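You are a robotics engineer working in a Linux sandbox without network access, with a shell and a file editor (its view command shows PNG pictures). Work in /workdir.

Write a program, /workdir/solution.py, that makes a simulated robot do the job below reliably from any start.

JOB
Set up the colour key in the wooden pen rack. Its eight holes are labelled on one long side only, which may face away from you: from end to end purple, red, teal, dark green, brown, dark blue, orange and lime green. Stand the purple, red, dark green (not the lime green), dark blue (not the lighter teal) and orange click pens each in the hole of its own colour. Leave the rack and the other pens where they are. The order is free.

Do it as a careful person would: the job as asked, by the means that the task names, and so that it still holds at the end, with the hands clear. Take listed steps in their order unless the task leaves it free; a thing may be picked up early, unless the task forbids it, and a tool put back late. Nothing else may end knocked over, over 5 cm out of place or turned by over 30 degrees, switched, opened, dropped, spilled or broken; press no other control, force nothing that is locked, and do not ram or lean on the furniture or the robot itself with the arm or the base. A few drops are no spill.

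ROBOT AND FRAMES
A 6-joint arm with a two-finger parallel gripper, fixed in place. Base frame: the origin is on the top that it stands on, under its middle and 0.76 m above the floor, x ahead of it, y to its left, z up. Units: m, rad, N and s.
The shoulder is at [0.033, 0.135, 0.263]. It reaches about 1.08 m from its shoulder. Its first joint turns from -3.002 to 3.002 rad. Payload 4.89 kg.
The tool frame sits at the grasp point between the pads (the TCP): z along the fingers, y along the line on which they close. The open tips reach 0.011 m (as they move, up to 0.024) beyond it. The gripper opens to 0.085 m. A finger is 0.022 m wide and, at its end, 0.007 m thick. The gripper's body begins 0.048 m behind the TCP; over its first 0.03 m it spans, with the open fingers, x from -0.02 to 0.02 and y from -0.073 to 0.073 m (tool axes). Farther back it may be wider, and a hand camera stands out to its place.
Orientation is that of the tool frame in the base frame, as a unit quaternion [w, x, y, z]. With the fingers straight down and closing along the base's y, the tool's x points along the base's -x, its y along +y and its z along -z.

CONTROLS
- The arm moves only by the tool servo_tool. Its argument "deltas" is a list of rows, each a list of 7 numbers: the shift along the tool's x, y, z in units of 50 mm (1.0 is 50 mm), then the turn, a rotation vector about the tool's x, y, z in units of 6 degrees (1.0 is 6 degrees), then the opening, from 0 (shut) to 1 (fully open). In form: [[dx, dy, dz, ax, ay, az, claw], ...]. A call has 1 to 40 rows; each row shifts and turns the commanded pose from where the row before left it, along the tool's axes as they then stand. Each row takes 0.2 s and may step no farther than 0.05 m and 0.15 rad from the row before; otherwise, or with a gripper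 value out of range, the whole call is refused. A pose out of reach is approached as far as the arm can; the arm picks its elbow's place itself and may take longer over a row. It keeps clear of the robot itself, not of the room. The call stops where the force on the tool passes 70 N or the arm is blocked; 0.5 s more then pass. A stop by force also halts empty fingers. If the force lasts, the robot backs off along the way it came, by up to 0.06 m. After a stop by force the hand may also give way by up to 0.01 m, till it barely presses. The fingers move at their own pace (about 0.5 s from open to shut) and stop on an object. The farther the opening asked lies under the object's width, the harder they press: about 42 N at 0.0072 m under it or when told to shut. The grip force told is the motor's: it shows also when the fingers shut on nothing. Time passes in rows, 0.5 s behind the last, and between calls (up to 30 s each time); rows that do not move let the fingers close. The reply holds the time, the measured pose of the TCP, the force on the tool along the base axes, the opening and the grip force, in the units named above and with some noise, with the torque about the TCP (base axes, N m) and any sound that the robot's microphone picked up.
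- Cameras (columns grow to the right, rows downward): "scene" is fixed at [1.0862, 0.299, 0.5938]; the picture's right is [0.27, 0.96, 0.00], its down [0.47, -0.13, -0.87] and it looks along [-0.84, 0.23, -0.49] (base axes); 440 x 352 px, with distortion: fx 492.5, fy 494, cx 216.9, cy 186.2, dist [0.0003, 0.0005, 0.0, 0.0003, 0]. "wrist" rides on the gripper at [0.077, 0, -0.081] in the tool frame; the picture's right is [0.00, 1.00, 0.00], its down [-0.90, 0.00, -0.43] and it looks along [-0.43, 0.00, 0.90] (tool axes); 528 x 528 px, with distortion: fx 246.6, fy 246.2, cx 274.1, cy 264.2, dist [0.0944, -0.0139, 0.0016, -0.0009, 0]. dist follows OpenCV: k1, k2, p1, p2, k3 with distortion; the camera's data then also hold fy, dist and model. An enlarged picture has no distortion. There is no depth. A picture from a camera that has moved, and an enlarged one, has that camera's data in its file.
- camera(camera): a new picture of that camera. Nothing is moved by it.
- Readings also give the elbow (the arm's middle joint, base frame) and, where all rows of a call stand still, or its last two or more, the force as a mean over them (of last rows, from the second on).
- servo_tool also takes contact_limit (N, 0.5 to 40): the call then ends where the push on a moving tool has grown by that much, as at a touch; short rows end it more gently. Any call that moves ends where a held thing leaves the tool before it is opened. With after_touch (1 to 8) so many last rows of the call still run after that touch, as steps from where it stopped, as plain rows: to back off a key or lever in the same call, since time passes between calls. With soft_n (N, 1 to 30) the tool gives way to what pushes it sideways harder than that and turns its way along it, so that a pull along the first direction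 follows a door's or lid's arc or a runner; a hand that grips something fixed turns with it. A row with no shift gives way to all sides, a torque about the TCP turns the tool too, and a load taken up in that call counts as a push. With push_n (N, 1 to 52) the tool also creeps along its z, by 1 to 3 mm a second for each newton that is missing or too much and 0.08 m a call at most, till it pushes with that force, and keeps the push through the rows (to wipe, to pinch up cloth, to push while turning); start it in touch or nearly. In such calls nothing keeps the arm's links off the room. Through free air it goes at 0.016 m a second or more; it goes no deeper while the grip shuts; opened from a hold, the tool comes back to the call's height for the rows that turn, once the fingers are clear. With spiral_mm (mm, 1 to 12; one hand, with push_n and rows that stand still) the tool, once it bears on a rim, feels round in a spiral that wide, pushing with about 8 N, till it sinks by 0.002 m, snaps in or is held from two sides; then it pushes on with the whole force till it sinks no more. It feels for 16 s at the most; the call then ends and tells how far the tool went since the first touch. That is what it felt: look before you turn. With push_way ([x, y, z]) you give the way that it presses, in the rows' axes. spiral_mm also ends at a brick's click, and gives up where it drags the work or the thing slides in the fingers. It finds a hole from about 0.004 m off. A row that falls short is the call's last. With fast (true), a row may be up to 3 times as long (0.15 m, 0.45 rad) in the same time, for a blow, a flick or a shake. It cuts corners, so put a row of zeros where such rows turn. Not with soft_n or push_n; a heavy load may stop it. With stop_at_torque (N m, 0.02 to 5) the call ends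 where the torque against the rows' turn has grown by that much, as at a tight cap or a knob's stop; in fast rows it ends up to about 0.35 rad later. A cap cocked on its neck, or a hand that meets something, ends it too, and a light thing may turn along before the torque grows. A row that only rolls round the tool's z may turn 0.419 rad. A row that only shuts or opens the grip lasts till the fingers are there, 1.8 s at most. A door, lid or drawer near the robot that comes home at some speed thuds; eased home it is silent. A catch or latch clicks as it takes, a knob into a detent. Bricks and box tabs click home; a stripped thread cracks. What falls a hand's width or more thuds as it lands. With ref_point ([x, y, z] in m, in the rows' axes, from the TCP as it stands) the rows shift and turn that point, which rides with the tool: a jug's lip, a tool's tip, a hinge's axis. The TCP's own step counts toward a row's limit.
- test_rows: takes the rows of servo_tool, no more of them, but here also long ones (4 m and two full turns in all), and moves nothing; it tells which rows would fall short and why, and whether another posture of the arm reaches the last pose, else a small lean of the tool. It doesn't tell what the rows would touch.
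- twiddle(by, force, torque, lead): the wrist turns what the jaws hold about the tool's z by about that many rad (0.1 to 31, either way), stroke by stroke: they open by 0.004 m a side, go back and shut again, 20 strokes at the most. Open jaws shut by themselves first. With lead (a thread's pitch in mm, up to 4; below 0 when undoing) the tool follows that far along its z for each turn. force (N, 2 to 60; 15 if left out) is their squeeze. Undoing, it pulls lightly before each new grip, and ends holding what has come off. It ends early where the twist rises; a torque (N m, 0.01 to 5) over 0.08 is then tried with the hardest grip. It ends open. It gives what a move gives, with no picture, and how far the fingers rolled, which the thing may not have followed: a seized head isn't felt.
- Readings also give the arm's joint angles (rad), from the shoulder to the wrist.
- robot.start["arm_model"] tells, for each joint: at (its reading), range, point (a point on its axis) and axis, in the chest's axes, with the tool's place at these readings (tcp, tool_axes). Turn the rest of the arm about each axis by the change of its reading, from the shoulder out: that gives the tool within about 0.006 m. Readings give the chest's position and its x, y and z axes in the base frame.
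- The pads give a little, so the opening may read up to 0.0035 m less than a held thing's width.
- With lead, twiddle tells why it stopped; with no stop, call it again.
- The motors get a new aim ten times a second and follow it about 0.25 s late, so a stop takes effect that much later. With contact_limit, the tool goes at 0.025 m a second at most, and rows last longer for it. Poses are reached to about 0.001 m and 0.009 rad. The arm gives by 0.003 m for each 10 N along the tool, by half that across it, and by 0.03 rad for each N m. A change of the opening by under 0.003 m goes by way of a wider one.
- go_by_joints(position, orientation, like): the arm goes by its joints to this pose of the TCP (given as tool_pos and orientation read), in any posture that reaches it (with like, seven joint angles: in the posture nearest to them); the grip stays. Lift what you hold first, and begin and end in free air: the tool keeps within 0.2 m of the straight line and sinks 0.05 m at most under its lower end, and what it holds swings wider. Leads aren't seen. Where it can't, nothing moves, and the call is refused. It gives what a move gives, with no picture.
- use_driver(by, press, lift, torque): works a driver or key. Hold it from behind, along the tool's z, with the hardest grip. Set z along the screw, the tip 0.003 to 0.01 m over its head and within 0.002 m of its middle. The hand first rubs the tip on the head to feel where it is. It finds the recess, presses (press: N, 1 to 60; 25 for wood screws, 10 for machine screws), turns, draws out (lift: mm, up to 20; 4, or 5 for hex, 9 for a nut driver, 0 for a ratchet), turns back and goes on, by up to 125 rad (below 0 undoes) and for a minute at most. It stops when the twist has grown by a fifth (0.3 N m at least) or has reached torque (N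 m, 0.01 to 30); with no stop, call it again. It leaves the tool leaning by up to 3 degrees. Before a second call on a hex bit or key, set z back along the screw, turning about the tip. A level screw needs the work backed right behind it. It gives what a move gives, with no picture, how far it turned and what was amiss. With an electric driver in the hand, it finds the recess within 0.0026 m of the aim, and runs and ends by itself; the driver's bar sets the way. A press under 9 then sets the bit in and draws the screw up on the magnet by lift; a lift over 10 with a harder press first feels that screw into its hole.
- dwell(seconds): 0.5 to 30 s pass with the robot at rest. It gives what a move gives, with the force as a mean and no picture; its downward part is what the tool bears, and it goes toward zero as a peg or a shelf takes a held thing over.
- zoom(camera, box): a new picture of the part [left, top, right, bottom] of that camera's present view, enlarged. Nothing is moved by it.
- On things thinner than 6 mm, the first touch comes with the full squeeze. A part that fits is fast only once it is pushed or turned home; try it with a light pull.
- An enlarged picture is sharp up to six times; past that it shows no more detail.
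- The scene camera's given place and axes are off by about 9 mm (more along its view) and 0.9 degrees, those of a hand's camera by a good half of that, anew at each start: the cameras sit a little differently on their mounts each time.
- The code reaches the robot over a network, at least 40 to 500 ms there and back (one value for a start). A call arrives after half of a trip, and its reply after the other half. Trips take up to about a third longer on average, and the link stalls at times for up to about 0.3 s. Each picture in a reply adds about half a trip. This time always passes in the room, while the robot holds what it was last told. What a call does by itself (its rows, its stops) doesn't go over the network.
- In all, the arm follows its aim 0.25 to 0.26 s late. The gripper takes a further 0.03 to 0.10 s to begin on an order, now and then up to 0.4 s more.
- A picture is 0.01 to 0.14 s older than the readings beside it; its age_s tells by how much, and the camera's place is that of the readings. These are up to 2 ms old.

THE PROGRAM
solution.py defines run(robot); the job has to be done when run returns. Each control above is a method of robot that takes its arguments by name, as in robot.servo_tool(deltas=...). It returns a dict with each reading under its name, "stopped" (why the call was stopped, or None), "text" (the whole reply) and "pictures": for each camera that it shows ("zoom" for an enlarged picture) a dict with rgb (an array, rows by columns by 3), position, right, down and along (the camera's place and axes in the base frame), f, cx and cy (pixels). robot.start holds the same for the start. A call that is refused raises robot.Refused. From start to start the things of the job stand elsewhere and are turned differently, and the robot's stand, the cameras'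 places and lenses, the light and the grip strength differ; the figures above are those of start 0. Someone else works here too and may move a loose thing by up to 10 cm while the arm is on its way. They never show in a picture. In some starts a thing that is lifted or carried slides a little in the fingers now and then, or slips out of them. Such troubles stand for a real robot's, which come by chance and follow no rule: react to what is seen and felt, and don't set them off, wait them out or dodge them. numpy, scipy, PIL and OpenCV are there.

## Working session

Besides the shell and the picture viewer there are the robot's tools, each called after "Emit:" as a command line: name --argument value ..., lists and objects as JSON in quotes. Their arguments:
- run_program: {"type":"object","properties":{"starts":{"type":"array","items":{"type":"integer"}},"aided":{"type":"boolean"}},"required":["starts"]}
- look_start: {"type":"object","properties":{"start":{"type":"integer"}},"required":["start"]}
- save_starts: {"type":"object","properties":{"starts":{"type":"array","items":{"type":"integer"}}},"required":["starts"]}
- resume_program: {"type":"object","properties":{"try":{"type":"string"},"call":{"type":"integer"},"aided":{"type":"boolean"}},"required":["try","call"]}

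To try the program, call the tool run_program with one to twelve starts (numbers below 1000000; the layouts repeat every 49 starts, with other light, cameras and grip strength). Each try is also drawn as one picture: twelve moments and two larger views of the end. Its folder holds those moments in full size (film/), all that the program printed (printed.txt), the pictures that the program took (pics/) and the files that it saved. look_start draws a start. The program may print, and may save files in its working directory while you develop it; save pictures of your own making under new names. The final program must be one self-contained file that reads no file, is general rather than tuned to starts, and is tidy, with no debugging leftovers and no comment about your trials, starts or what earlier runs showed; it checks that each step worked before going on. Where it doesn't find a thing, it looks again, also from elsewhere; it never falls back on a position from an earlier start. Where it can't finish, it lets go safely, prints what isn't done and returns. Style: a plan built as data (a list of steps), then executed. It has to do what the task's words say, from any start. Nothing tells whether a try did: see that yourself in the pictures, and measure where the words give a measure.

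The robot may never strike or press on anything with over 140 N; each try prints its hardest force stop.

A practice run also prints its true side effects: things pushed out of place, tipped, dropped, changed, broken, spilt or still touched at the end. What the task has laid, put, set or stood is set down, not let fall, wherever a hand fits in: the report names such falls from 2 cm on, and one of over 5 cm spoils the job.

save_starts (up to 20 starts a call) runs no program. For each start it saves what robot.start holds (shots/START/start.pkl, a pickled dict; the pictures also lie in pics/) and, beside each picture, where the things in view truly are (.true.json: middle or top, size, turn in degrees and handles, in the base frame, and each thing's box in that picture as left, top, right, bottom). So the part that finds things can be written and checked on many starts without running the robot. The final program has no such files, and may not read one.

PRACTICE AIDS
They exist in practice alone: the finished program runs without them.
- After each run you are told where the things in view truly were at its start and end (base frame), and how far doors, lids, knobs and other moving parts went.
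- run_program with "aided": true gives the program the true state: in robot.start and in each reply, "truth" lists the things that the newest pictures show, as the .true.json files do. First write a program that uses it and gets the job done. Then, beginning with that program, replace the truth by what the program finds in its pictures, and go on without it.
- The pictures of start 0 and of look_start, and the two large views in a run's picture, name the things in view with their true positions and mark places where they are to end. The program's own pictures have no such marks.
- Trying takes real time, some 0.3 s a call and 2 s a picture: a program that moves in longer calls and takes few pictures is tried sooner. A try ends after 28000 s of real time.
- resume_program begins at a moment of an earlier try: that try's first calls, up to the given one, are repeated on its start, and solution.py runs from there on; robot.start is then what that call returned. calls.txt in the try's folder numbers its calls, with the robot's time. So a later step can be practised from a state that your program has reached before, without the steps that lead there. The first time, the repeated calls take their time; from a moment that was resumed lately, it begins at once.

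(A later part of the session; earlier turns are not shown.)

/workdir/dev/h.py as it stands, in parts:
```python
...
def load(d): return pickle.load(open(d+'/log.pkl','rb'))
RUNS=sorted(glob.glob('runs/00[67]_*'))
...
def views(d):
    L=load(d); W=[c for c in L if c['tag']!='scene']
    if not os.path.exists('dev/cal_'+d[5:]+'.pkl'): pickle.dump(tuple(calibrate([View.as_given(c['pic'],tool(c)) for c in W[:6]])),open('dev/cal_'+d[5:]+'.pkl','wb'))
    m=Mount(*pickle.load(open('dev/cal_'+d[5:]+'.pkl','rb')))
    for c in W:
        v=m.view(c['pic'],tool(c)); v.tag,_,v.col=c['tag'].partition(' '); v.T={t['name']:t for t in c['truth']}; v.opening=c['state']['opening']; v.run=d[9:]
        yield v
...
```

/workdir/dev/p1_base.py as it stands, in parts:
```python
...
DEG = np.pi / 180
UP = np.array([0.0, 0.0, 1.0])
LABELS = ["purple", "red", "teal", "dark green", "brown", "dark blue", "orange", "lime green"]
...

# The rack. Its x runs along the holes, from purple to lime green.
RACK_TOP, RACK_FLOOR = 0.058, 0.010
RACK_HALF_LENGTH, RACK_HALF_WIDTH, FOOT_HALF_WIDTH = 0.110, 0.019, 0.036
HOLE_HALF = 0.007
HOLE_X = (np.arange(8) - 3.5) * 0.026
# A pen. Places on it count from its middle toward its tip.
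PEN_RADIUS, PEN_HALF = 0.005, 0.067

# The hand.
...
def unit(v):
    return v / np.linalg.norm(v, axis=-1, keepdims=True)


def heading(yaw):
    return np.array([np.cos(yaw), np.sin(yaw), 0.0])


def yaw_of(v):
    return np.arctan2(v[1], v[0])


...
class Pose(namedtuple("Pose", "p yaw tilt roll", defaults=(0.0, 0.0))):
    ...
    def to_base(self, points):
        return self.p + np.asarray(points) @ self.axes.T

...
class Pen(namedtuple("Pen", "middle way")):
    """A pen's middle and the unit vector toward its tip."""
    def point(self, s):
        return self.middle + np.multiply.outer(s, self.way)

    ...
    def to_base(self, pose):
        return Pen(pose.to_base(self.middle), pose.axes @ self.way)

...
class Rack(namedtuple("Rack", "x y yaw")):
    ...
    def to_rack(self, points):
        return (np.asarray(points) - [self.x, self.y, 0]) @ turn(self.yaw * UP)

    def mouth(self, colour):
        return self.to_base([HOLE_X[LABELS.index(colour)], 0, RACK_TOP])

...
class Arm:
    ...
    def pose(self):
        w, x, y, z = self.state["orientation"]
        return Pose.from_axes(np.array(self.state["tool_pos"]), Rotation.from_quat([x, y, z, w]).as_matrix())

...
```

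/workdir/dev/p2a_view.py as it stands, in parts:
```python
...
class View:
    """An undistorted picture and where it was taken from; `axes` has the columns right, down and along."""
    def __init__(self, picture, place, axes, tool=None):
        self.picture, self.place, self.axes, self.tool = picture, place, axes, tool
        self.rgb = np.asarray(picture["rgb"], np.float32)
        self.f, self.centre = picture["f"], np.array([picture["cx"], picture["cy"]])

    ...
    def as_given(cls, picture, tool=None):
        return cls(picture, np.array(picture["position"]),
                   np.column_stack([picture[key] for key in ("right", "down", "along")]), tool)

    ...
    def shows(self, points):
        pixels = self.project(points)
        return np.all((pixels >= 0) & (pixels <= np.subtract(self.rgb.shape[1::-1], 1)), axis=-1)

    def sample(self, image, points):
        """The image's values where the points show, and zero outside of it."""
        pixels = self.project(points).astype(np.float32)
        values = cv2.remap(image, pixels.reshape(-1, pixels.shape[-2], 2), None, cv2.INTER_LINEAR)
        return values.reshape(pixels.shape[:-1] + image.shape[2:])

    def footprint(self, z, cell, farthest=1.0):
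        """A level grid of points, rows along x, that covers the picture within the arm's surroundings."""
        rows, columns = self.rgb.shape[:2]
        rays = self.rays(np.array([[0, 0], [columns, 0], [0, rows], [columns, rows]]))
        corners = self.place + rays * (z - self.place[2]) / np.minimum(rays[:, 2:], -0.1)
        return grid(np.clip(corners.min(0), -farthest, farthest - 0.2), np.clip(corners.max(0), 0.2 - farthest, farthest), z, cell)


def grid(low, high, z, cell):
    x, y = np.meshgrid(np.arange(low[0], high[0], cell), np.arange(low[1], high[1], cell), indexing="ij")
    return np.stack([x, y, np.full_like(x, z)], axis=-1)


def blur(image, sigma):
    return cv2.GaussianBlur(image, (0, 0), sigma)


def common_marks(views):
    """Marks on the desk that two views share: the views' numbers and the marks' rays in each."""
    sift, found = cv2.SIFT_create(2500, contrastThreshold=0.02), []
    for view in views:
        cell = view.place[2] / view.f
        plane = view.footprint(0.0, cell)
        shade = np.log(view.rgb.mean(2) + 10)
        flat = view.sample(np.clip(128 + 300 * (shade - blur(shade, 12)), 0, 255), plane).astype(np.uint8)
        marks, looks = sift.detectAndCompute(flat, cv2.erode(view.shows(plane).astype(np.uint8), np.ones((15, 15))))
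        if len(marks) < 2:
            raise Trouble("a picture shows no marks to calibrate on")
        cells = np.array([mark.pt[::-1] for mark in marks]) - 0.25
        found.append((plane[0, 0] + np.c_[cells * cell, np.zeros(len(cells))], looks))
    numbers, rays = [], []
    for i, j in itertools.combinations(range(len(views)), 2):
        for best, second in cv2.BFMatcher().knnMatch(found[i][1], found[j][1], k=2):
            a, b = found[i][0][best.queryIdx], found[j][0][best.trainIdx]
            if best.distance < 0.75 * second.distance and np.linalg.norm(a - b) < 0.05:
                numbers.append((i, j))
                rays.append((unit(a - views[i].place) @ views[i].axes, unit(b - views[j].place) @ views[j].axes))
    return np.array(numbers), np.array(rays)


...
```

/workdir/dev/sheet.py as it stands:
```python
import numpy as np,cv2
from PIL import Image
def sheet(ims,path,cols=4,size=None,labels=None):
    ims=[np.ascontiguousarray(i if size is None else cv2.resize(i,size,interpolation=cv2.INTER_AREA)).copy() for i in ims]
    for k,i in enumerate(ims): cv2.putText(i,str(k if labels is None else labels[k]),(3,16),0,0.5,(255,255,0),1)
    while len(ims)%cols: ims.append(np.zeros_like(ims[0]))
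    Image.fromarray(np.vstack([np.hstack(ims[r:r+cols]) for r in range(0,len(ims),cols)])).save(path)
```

View /workdir/dev/a.png

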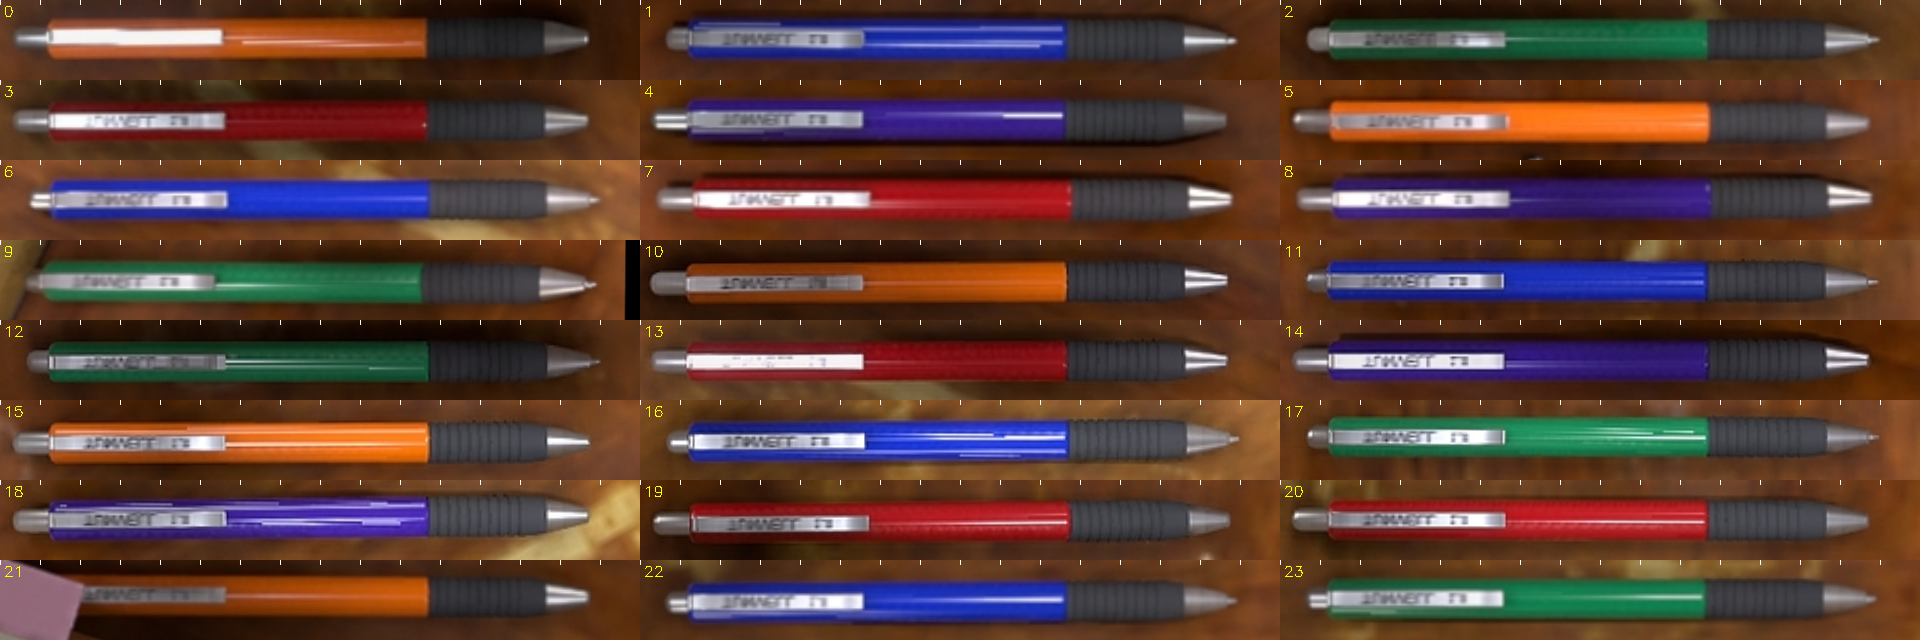

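```bash
cd /workdir; cat > dev/p2b_find.py <<'E'


# ---------------------------------------------------------------- finding things

def ramp(x, low, high):
    return np.clip((x - low) / (high - low), 0, 1)


def colour_map(view, colour):
    """How much each pixel is of this colour, from 0 to 1."""
    hue, saturation, value = cv2.split(view.hsv)
    middle, spread = HUES[colour]
    off = np.abs((hue - middle + 180) % 360 - 180)
    return ramp(off, spread, spread / 2) * ramp(saturation, 0.25, 0.5) * ramp(value, 8, 20)


def rubber_map(view):
    """How much each pixel looks like a pen's dark grey rubber sleeve."""
    _, saturation, value = cv2.split(view.hsv)
    return ramp(saturation * value / (value + 10), 0.42, 0.25) * ramp(value, 135, 100)


def climb(score, start, spans, rounds=9, count=250):
    """The values near `start` with the highest score, and that score; `score` rates many rows at once."""
    chance = np.random.default_rng(0)
    best, spans = np.array(start, float), np.array(spans)
    for _ in range(rounds):
        rows = np.vstack([best, best + chance.uniform(-1, 1, (count, len(best))) * spans])
        scores = score(rows)
        best, spans = rows[scores.argmax()], spans * 0.65
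    return best, scores.max()


def patch(along, across):
    return np.array(list(itertools.product(along, across))) / 1000


class PenFinder:
    """Rates and finds poses of the pen of one colour in one view."""

    BARREL, REAR, SLEEVE = np.arange(-22, 25, 4), np.arange(-64, -25, 5), np.arange(28, 51, 3)

    def __init__(self, view, colour):
        self.view = view
        tint = colour_map(view, colour)
        chroma = view.hsv[..., 1] * view.hsv[..., 2]
        self.maps = np.dstack([tint, tint * chroma, rubber_map(view)]).astype(np.float32)

    def _reader(self, middles, ways):
        """A function that gives the maps' means over a patch (mm along, mm across) of each pen pose."""
        sides = unit(np.cross(ways, self.view.place - middles))
        fronts = np.cross(sides, ways)

        def read(along, across):
            s, t = patch(along, across).T
            bulge = np.sqrt(np.maximum(PEN_RADIUS ** 2 - t ** 2, 0))
            points = middles[:, None] + np.c_[s, t, bulge] @ np.stack([ways, sides, fronts], axis=1)
            return self.view.sample(self.maps, points).mean(1).T
        return read

    def _barrel(self, read, along):
        tint, strength, _ = read(along, (-3, 0, 3))
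        beside = np.sort([read(along, (t,))[1] for t in (-7.5, 7.5)], axis=0)
        return tint * ramp(1 - (0.3 * beside[0] + 0.7 * beside[1]) / (strength + 1), 0.1, 0.55)

    def likeness(self, middles, ways):
        """From 0 to 1: is there a coloured barrel of a pen's width, with a sleeve ahead of it?"""
        read = self._reader(middles, ways)
        beside = np.minimum(read(self.SLEEVE, (-8,))[2], read(self.SLEEVE, (8,))[2])
        return self._barrel(read, self.BARREL) * read(self.SLEEVE, (-3, 0, 3))[2] * (1 - 0.6 * beside)

    def sharpness(self, middles, ways):
        """Greatest where the pen's sides and the rim between barrel and sleeve lie on those in the picture."""
        read = self._reader(middles, ways)
        inside, outside, steps = (-4.6, -3.8, -3, 3, 3.8, 4.6), (-7, -6.2, -5.4, 5.4, 6.2, 7), np.array([0.4, 1.2, 2.5])
        level = read(self.BARREL, (-3, 0, 3))[1].max() + 1
        sides = [read(part, inside) - read(part, outside) for part in (self.BARREL, self.REAR, self.SLEEVE)]
        rim = read(1000 * SLEEVE_START - steps, (-2, 0, 2)) - read(1000 * SLEEVE_START + steps, (-2, 0, 2))
        return (sides[0][1] + 0.5 * sides[1][1] + rim[1]) / level + sides[2][2]

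    def refine(self, pen, span=0.004):
        """The pen shifted and turned on its level to fit the picture; None if it is not there."""
        def poses(rows):
            yaws, level = yaw_of(pen.way) + rows[:, 2], np.hypot(*pen.way[:2])
            ways = np.c_[np.cos(yaws) * level, np.sin(yaws) * level, np.full(len(rows), pen.way[2])]
            return pen.point(SLEEVE_START) + rows * [1, 1, 0] - SLEEVE_START * ways, ways

        row, _ = climb(lambda rows: self.likeness(*poses(rows)), [0, 0, 0], [span, span, 6 * DEG], rounds=3)
        row, _ = climb(lambda rows: self.sharpness(*poses(rows)), row, [0.003, 0.003, 3 * DEG])
        middles, ways = poses(row[None])
        self.last = self.likeness(middles, ways)[0] #DBG
        return Pen(middles[0], ways[0]) if self.likeness(middles, ways)[0] > 0.45 else None

    def lying(self):
        """The pen, taken to lie on the desk top, anywhere in the picture; None if it does not show."""
        view = self.view
        plane = view.footprint(PEN_RADIUS, 0.002)
        tint, strength, rubber = cv2.split(blur(view.sample(self.maps, plane), 2))
        promise = tint * rubber * strength / (blur(strength, 8) + 5)
        rims = plane.reshape(-1, 3)[np.argsort(-promise, axis=None)[:min(400, np.sum(promise > 0.04))]]
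        self.last = 0 #DBG
        if not len(rims):
            return None
        ways = np.tile([heading(yaw * DEG) for yaw in range(0, 360, 5)], (len(rims), 1))
        middles = np.repeat(rims, 72, axis=0) - SLEEVE_START * ways
        best = self.likeness(middles, ways).argmax()
        return self.refine(Pen(middles[best], ways[best]))

    def stands_in(self, mouth):
        """Whether the pen's barrel rises straight out of this hole."""
        def score(rows):
            ways = unit(np.c_[rows[:, :2] * -1, np.full(len(rows), RACK_FLOOR - RACK_TOP)])
            return self._barrel(self._reader(mouth + np.c_[rows[:, 2:], np.zeros(len(rows))], ways), np.arange(-36, -3, 3))

        leans, shifts = np.linspace(-0.005, 0.005, 5), np.linspace(-0.003, 0.003, 5)
        self.last = score(np.array(list(itertools.product(leans, leans, shifts, shifts)))).max() #DBG
        return score(np.array(list(itertools.product(leans, leans, shifts, shifts)))).max() > 0.5


def hole_contrasts(view, rows, margins):
    """For rack poses (x, y, yaw): how much darker it is inside each hole's four edges than outside."""
    normals = np.array([[1, 0], [-1, 0], [0, 1], [0, -1]])
    local = np.array([[[[[x, 0] + n * (HOLE_HALF + side * m) + n[::-1] * t for m in margins for t in (-0.003, 0, 0.003)]
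                        for n in normals] for x in HOLE_X] for side in (1, -1)])
    flat = (local[..., 0] + 1j * local[..., 1]).ravel() * np.exp(1j * rows[:, 2:]) + rows[:, :1] + 1j * rows[:, 1:2]
    points = np.stack([flat.real, flat.imag, np.full(flat.shape, RACK_TOP)], axis=-1)
    outside, inside = np.moveaxis(view.sample(view.grey, points).reshape(len(rows), *local.shape[:-1]), 1, 0)
    return (np.tanh(4 * (outside - inside) / (outside + inside + 10)) * (np.minimum(inside, outside) > 0)).mean(-1)


def refine_rack(view, rack, span=0.005):
    """The rack's pose fitted to its holes in the picture; None if they are not there."""
    def score(margins):
        return lambda rows: hole_contrasts(view, rows, margins).mean((1, 2))

    row, _ = climb(score([0.0015, 0.004]), rack, [span, span, 3 * DEG], rounds=4)
    row, _ = climb(score([0.0003, 0.0008, 0.0016]), row, [0.002, 0.002, DEG], rounds=7)
    rack = Rack(*row)
    shown = view.shows(np.array([rack.mouth(colour) for colour in LABELS]))
    holes = np.sort(hole_contrasts(view, row[None], [0.002, 0.004])[0, shown], axis=1)[:, :2].mean(1)
    refine_rack.last = holes #DBG
    return rack if np.sum(holes > 0.2) >= max(3, 0.5 * shown.sum()) else None


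def find_rack(view):
    """The rack, anywhere in the picture and either way round; None if it does not show."""
    cell = 0.003
    plane = view.footprint(RACK_TOP, cell)
    flat = view.sample(np.log(blur(view.grey, 0.7) + 20), plane)
    flat[~view.shows(plane)] = np.median(flat[flat > 0])
    flat = np.tanh(4 * (flat - blur(flat, 4)))
    around = grid([-40 * cell] * 2, [40.5 * cell] * 2, 0.0, cell)
    guesses = []
    for yaw in np.arange(0, 180, 3) * DEG:
        x, y, _ = np.abs(Rack(0, 0, yaw).to_rack(around)).transpose(2, 0, 1)
        top = (x < RACK_HALF_LENGTH) & (y < RACK_HALF_WIDTH - cell)
        holes = (np.abs(x[..., None] - HOLE_X).min(-1) < HOLE_HALF) & (y < HOLE_HALF)
        match = cv2.filter2D(flat, -1, (top / top.sum() - holes / holes.sum()).astype(np.float32))
        guesses.append((match.max(), Rack(*plane.reshape(-1, 3)[match.argmax(), :2], yaw)))
    return refine_rack(view, max(guesses)[1])


def label_match(view, rack):
    """The share of the labels in view, on the side that faces the camera, that have the expected colour."""
    side = np.sign(rack.to_rack(view.place)[1]) * RACK_HALF_WIDTH
    matches = []
    for colour, x in zip(LABELS, HOLE_X):
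        spots = rack.to_base([(x + dx, side, LABEL_Z + dz) for dx in (-0.006, 0, 0.006) for dz in (-0.001, 0.001)])
        if colour not in ("brown", "orange") and view.shows(spots).all():
            matches.append(view.sample(colour_map(view, colour), spots).mean() > 0.4)
    return np.mean(matches) if matches else 0.0


def relief(views, plane):
    """Compares the views level by level. Gives the points that clearly stand above the desk top, and
    for each point of the plane whether the desk top itself shows there."""
    details = [np.log(view.rgb + 15) for view in views]
    heights, agreements = np.arange(0, 0.061, 0.003), []
    for z in heights:
        flats = []
        for view, detail in zip(views, details):
            flat = blur(view.sample(detail, plane + z * UP), 0.7)
            flat -= blur(flat, 2.5)
            shown = cv2.erode(view.shows(plane + z * UP).astype(np.uint8), np.ones((13, 13)))
            flats.append((flat, blur((flat * flat).sum(-1), 2.5) + 1e-4, shown))
        total, pairs = 0.0, 1e-6
        for (a, a_power, a_shown), (b, b_power, b_shown) in itertools.combinations(flats, 2):
            both = a_shown & b_shown
            total = total + both * 2 * blur((a * b).sum(-1), 2.5) / (a_power + b_power)
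            pairs = pairs + both
        agreements.append(total / pairs)
    agreements = np.array(agreements)
    raised = (agreements.max(0) > 0.7) & (agreements.max(0) > agreements[0] + 0.3)
    relief.dbg = agreements, raised #DBG
    return (plane + heights[agreements.argmax(0)][..., None] * UP)[raised], (agreements[0] > 0.35) & ~raised
E
python3 - <<'E'
s=open('dev/p2a_view.py').read()
s=s.replace('''        self.f, self.centre =''','''        self.grey = self.rgb.mean(2) + 1
        self.hsv = cv2.cvtColor(blur(self.rgb, 0.7), cv2.COLOR_RGB2HSV)
        self.f, self.centre =''').replace("np.log(view.rgb.mean(2) + 10)","np.log(view.grey + 10)")
open('dev/p2a_view.py','w').write(s)
s=open('dev/p1_base.py').read()
s=s.replace('''
# The rack. Its''','''# Each colour's hue, and how far off a hue may be (degrees).
HUES = {"purple": (260, 17), "red": (355, 14), "teal": (195, 20), "dark green": (150, 24),
        "dark blue": (229, 14), "orange": (24, 16), "lime green": (103, 24)}

# The rack. Its''').replace("HOLE_HALF = 0.007","HOLE_HALF, LABEL_Z = 0.007, 0.043").replace("PEN_RADIUS, PEN_HALF = 0.005, 0.067","PEN_RADIUS, PEN_HALF = 0.005, 0.067\nSLEEVE_START, SLEEVE_END, CONE_RADIUS = 0.0262, 0.0552, 0.0042")
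open('dev/p1_base.py','w').write(s)
E
cat > dev/t5.py <<'E'
exec(open('dev/h.py').read())
ims=[];lab=[]
for d in RUNS:
    V=list(views(d))
    out=[]
    for v in V[:6]+V[-2:]:
        t=time.time(); r=find_rack(v); out.append(v.tag+(' -' if r is None else ' %.1f %.1f %.1f (%.2f)'%(r.x*1000,r.y*1000,r.yaw/DEG,np.median(refine_rack.last))))
    rk=find_rack(V[5]); print(d,*out,round(time.time()-t,2),label_match(V[3],rk),label_match(V[3],rk._replace(yaw=rk.yaw+np.pi)),sep=' | ')
    X,Z=np.meshgrid(np.arange(-120,120,0.25)/1000,np.arange(60,10,-0.25)/1000)
    im=V[3].sample(V[3].rgb,rk.to_base(np.stack([X,X*0-0.019,Z],-1))).astype(np.uint8); im[::40,:10]=255; lab.append(im)
    out=[]
    for v in V:
        if v.tag in('off','hover'):
            r=refine_rack(v,rk); out.append('-' if r is None else '%.1f,%.1f'%tuple((r.mouth(v.col)-rk.mouth(v.col))[:2]*1000)+'(%.1f)'%np.median(refine_rack.last))
    print('    ',*out)
    t=time.time(); plane=grid([0,0.15],[0.6,1.0],0,0.002); P,bare=relief(V[:6],plane); A,raised=relief.dbg
    col=cv2.applyColorMap((A.argmax(0)*12).astype(np.uint8),cv2.COLORMAP_JET)[...,::-1]
    im=np.maximum(V[0].sample(V[0].rgb,plane),V[1].sample(V[1].rgb,plane)).astype(np.uint8); im[~bare]//=3; im[raised]=col[raised]; ims.append(im)
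print(time.time()-t)
sheet(ims,'dev/a.png',3,(640,450)); sheet(lab[:4],'dev/b.png',2)
for i in range(30):
    p=pickle.load(open(f'shots/{i}/start.pkl','rb'))['pictures']['scene']; v=View.as_given(p); r=find_rack(v)
    print(i,None if r is None else '%.0f %.0f %.0f'%(r.x*1000,r.y*1000,r.yaw/DEG),'%.2f'%np.median(refine_rack.last),end=' | ')
E
python3 dev/t5.py
```

```text
runs/006_start1 | s0 162.9 536.6 90.1 (0.96) | s0 163.2 588.5 89.5 (0.49) | s1 - | s2 163.2 510.6 90.0 (0.97) | s3 163.0 484.4 90.1 (0.97) | s4 162.8 510.5 90.0 (0.96) | end 163.1 510.4 90.0 (0.83) | end2 162.7 510.2 89.8 (0.66) | 0.33 | 0.8333333333333334 | 0.0
     -0.3,-0.3(1.0) -1.3,-0.4(1.0) -0.9,-0.1(1.0) -0.8,-0.3(0.9) -0.5,-0.4(1.0) -1.3,-0.1(1.0) -0.2,-0.7(0.8) -1.2,-0.3(0.9) -1.0,-0.1(0.9) -1.0,0.0(0.9)
runs/006_start5 | s0 162.0 535.4 90.1 (0.95) | s0 - | s1 - | s2 162.3 509.3 89.9 (0.97) | s3 162.3 535.4 90.0 (0.97) | s4 162.1 483.5 90.0 (0.94) | shut - | lift - | 0.34 | 0.0 | 0.16666666666666666
     0.9,0.4(1.0) 0.4,0.5(0.9) 0.7,0.3(0.9) 0.3,0.4(0.9) -0.5,-0.9(0.9) 0.1,-0.4(0.9) 0.2,-0.2(0.9) 1.0,0.2(0.9) -
runs/007_start11 | s0 163.3 510.0 90.2 (0.95) | s0 163.3 509.9 90.2 (0.97) | s1 - | s2 163.5 509.5 90.3 (0.97) | s3 163.2 509.8 90.3 (0.98) | s4 163.3 510.1 90.2 (0.96) | end 163.6 509.7 90.3 (0.88) | end2 162.9 509.8 90.1 (0.34) | 0.3 | 0.6666666666666666 | 0.0
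     0.1,-0.0(1.0) -1.5,-0.2(0.9) -0.4,0.0(1.0) -1.0,0.3(0.9) -0.4,-0.7(0.9) -0.8,-0.3(0.9) -1.4,-0.5(0.8) -0.9,-0.6(0.9)
runs/007_start2 | s0 162.7 510.4 90.0 (0.95) | s0 - | s1 - | s2 162.7 510.1 90.1 (0.97) | s3 162.6 484.1 90.1 (0.97) | s4 162.6 510.3 90.1 (0.96) | end2 162.1 536.2 90.1 (0.31) | up 174.5 515.1 88.1 (0.59) | 0.83 | 1.0 | 0.0
     0.5,-0.7(1.0) 0.2,-0.7(1.0) 0.5,-0.6(1.0) 0.5,-1.0(0.9) 0.6,-0.6(1.0) 0.5,-0.7(1.0) 0.7,-0.6(0.9) 0.4,-0.8(0.9) 0.1,-0.8(0.7) 0.1,-0.5(0.7)
runs/007_start6 | s0 162.7 510.7 90.1 (0.95) | s0 162.6 510.5 89.8 (0.96) | s1 - | s2 163.0 510.5 90.0 (0.97) | s3 162.6 484.4 90.0 (0.97) | s4 162.6 484.6 90.0 (0.92) | end 162.8 510.6 89.9 (0.55) | end2 162.6 510.6 89.9 (0.34) | 0.29 | 0.0 | 0.16666666666666666
     1.8,-0.4(1.0) 0.5,-0.7(0.8) 0.7,-1.1(0.8) - 1.1,-0.6(0.8) 0.8,-0.7(0.7) 1.0,-1.0(0.9) 0.9,-1.2(0.9) 1.6,-0.3(0.6) 0.8,0.1(0.7)
runs/007_start7 | s0 163.2 510.4 90.0 (0.96) | s0 - | s1 - | s2 163.7 510.1 90.0 (0.97) | s3 163.2 484.1 90.0 (0.97) | s4 163.0 510.2 90.0 (0.97) | end 163.2 510.2 90.0 (0.50) | end2 - | 0.29 | 0.8333333333333334 | 0.0
     -0.4,-0.4(1.0) -0.9,-0.2(0.9) -0.7,0.0(1.0) -1.0,-0.1(0.9) -0.2,-0.5(1.0) -0.7,-0.3(1.0) -0.2,-0.8(0.9) -0.7,-0.4(0.9) -0.9,-0.6(0.8) -0.7,-0.2(0.8)
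2.4675028324127197
0 174 521 89 0.84 | 1 173 519 90 0.95 | 2 166 515 90 0.96 | 3 140 488 91 0.87 | 4 148 513 91 0.94 | 5 150 521 90 0.93 | 6 159 519 89 0.85 | 7 188 515 90 0.89 | 8 196 514 90 0.94 | 9 162 505 91 0.95 | 10 174 524 90 0.93 | 11 159 519 88 0.82 | 12 204 523 91 0.73 | 13 158 508 90 0.92 | 14 169 505 91 0.85 | 15 150 510 91 0.94 | 16 175 530 91 0.96 | 17 167 502 90 0.90 | 18 165 502 91 0.95 | 19 169 502 91 0.93 | 20 144 504 89 0.92 | 21 155 516 92 0.92 | 22 200 508 89 0.88 | 23 123 511 90 0.88 | 24 148 511 91 0.88 | 25 133 494 89 0.82 | 26 173 519 91 0.89 | 27 145 521 89 0.90 | 28 165 530 88 0.93 | 29 159 509 90 0.92 | 
```

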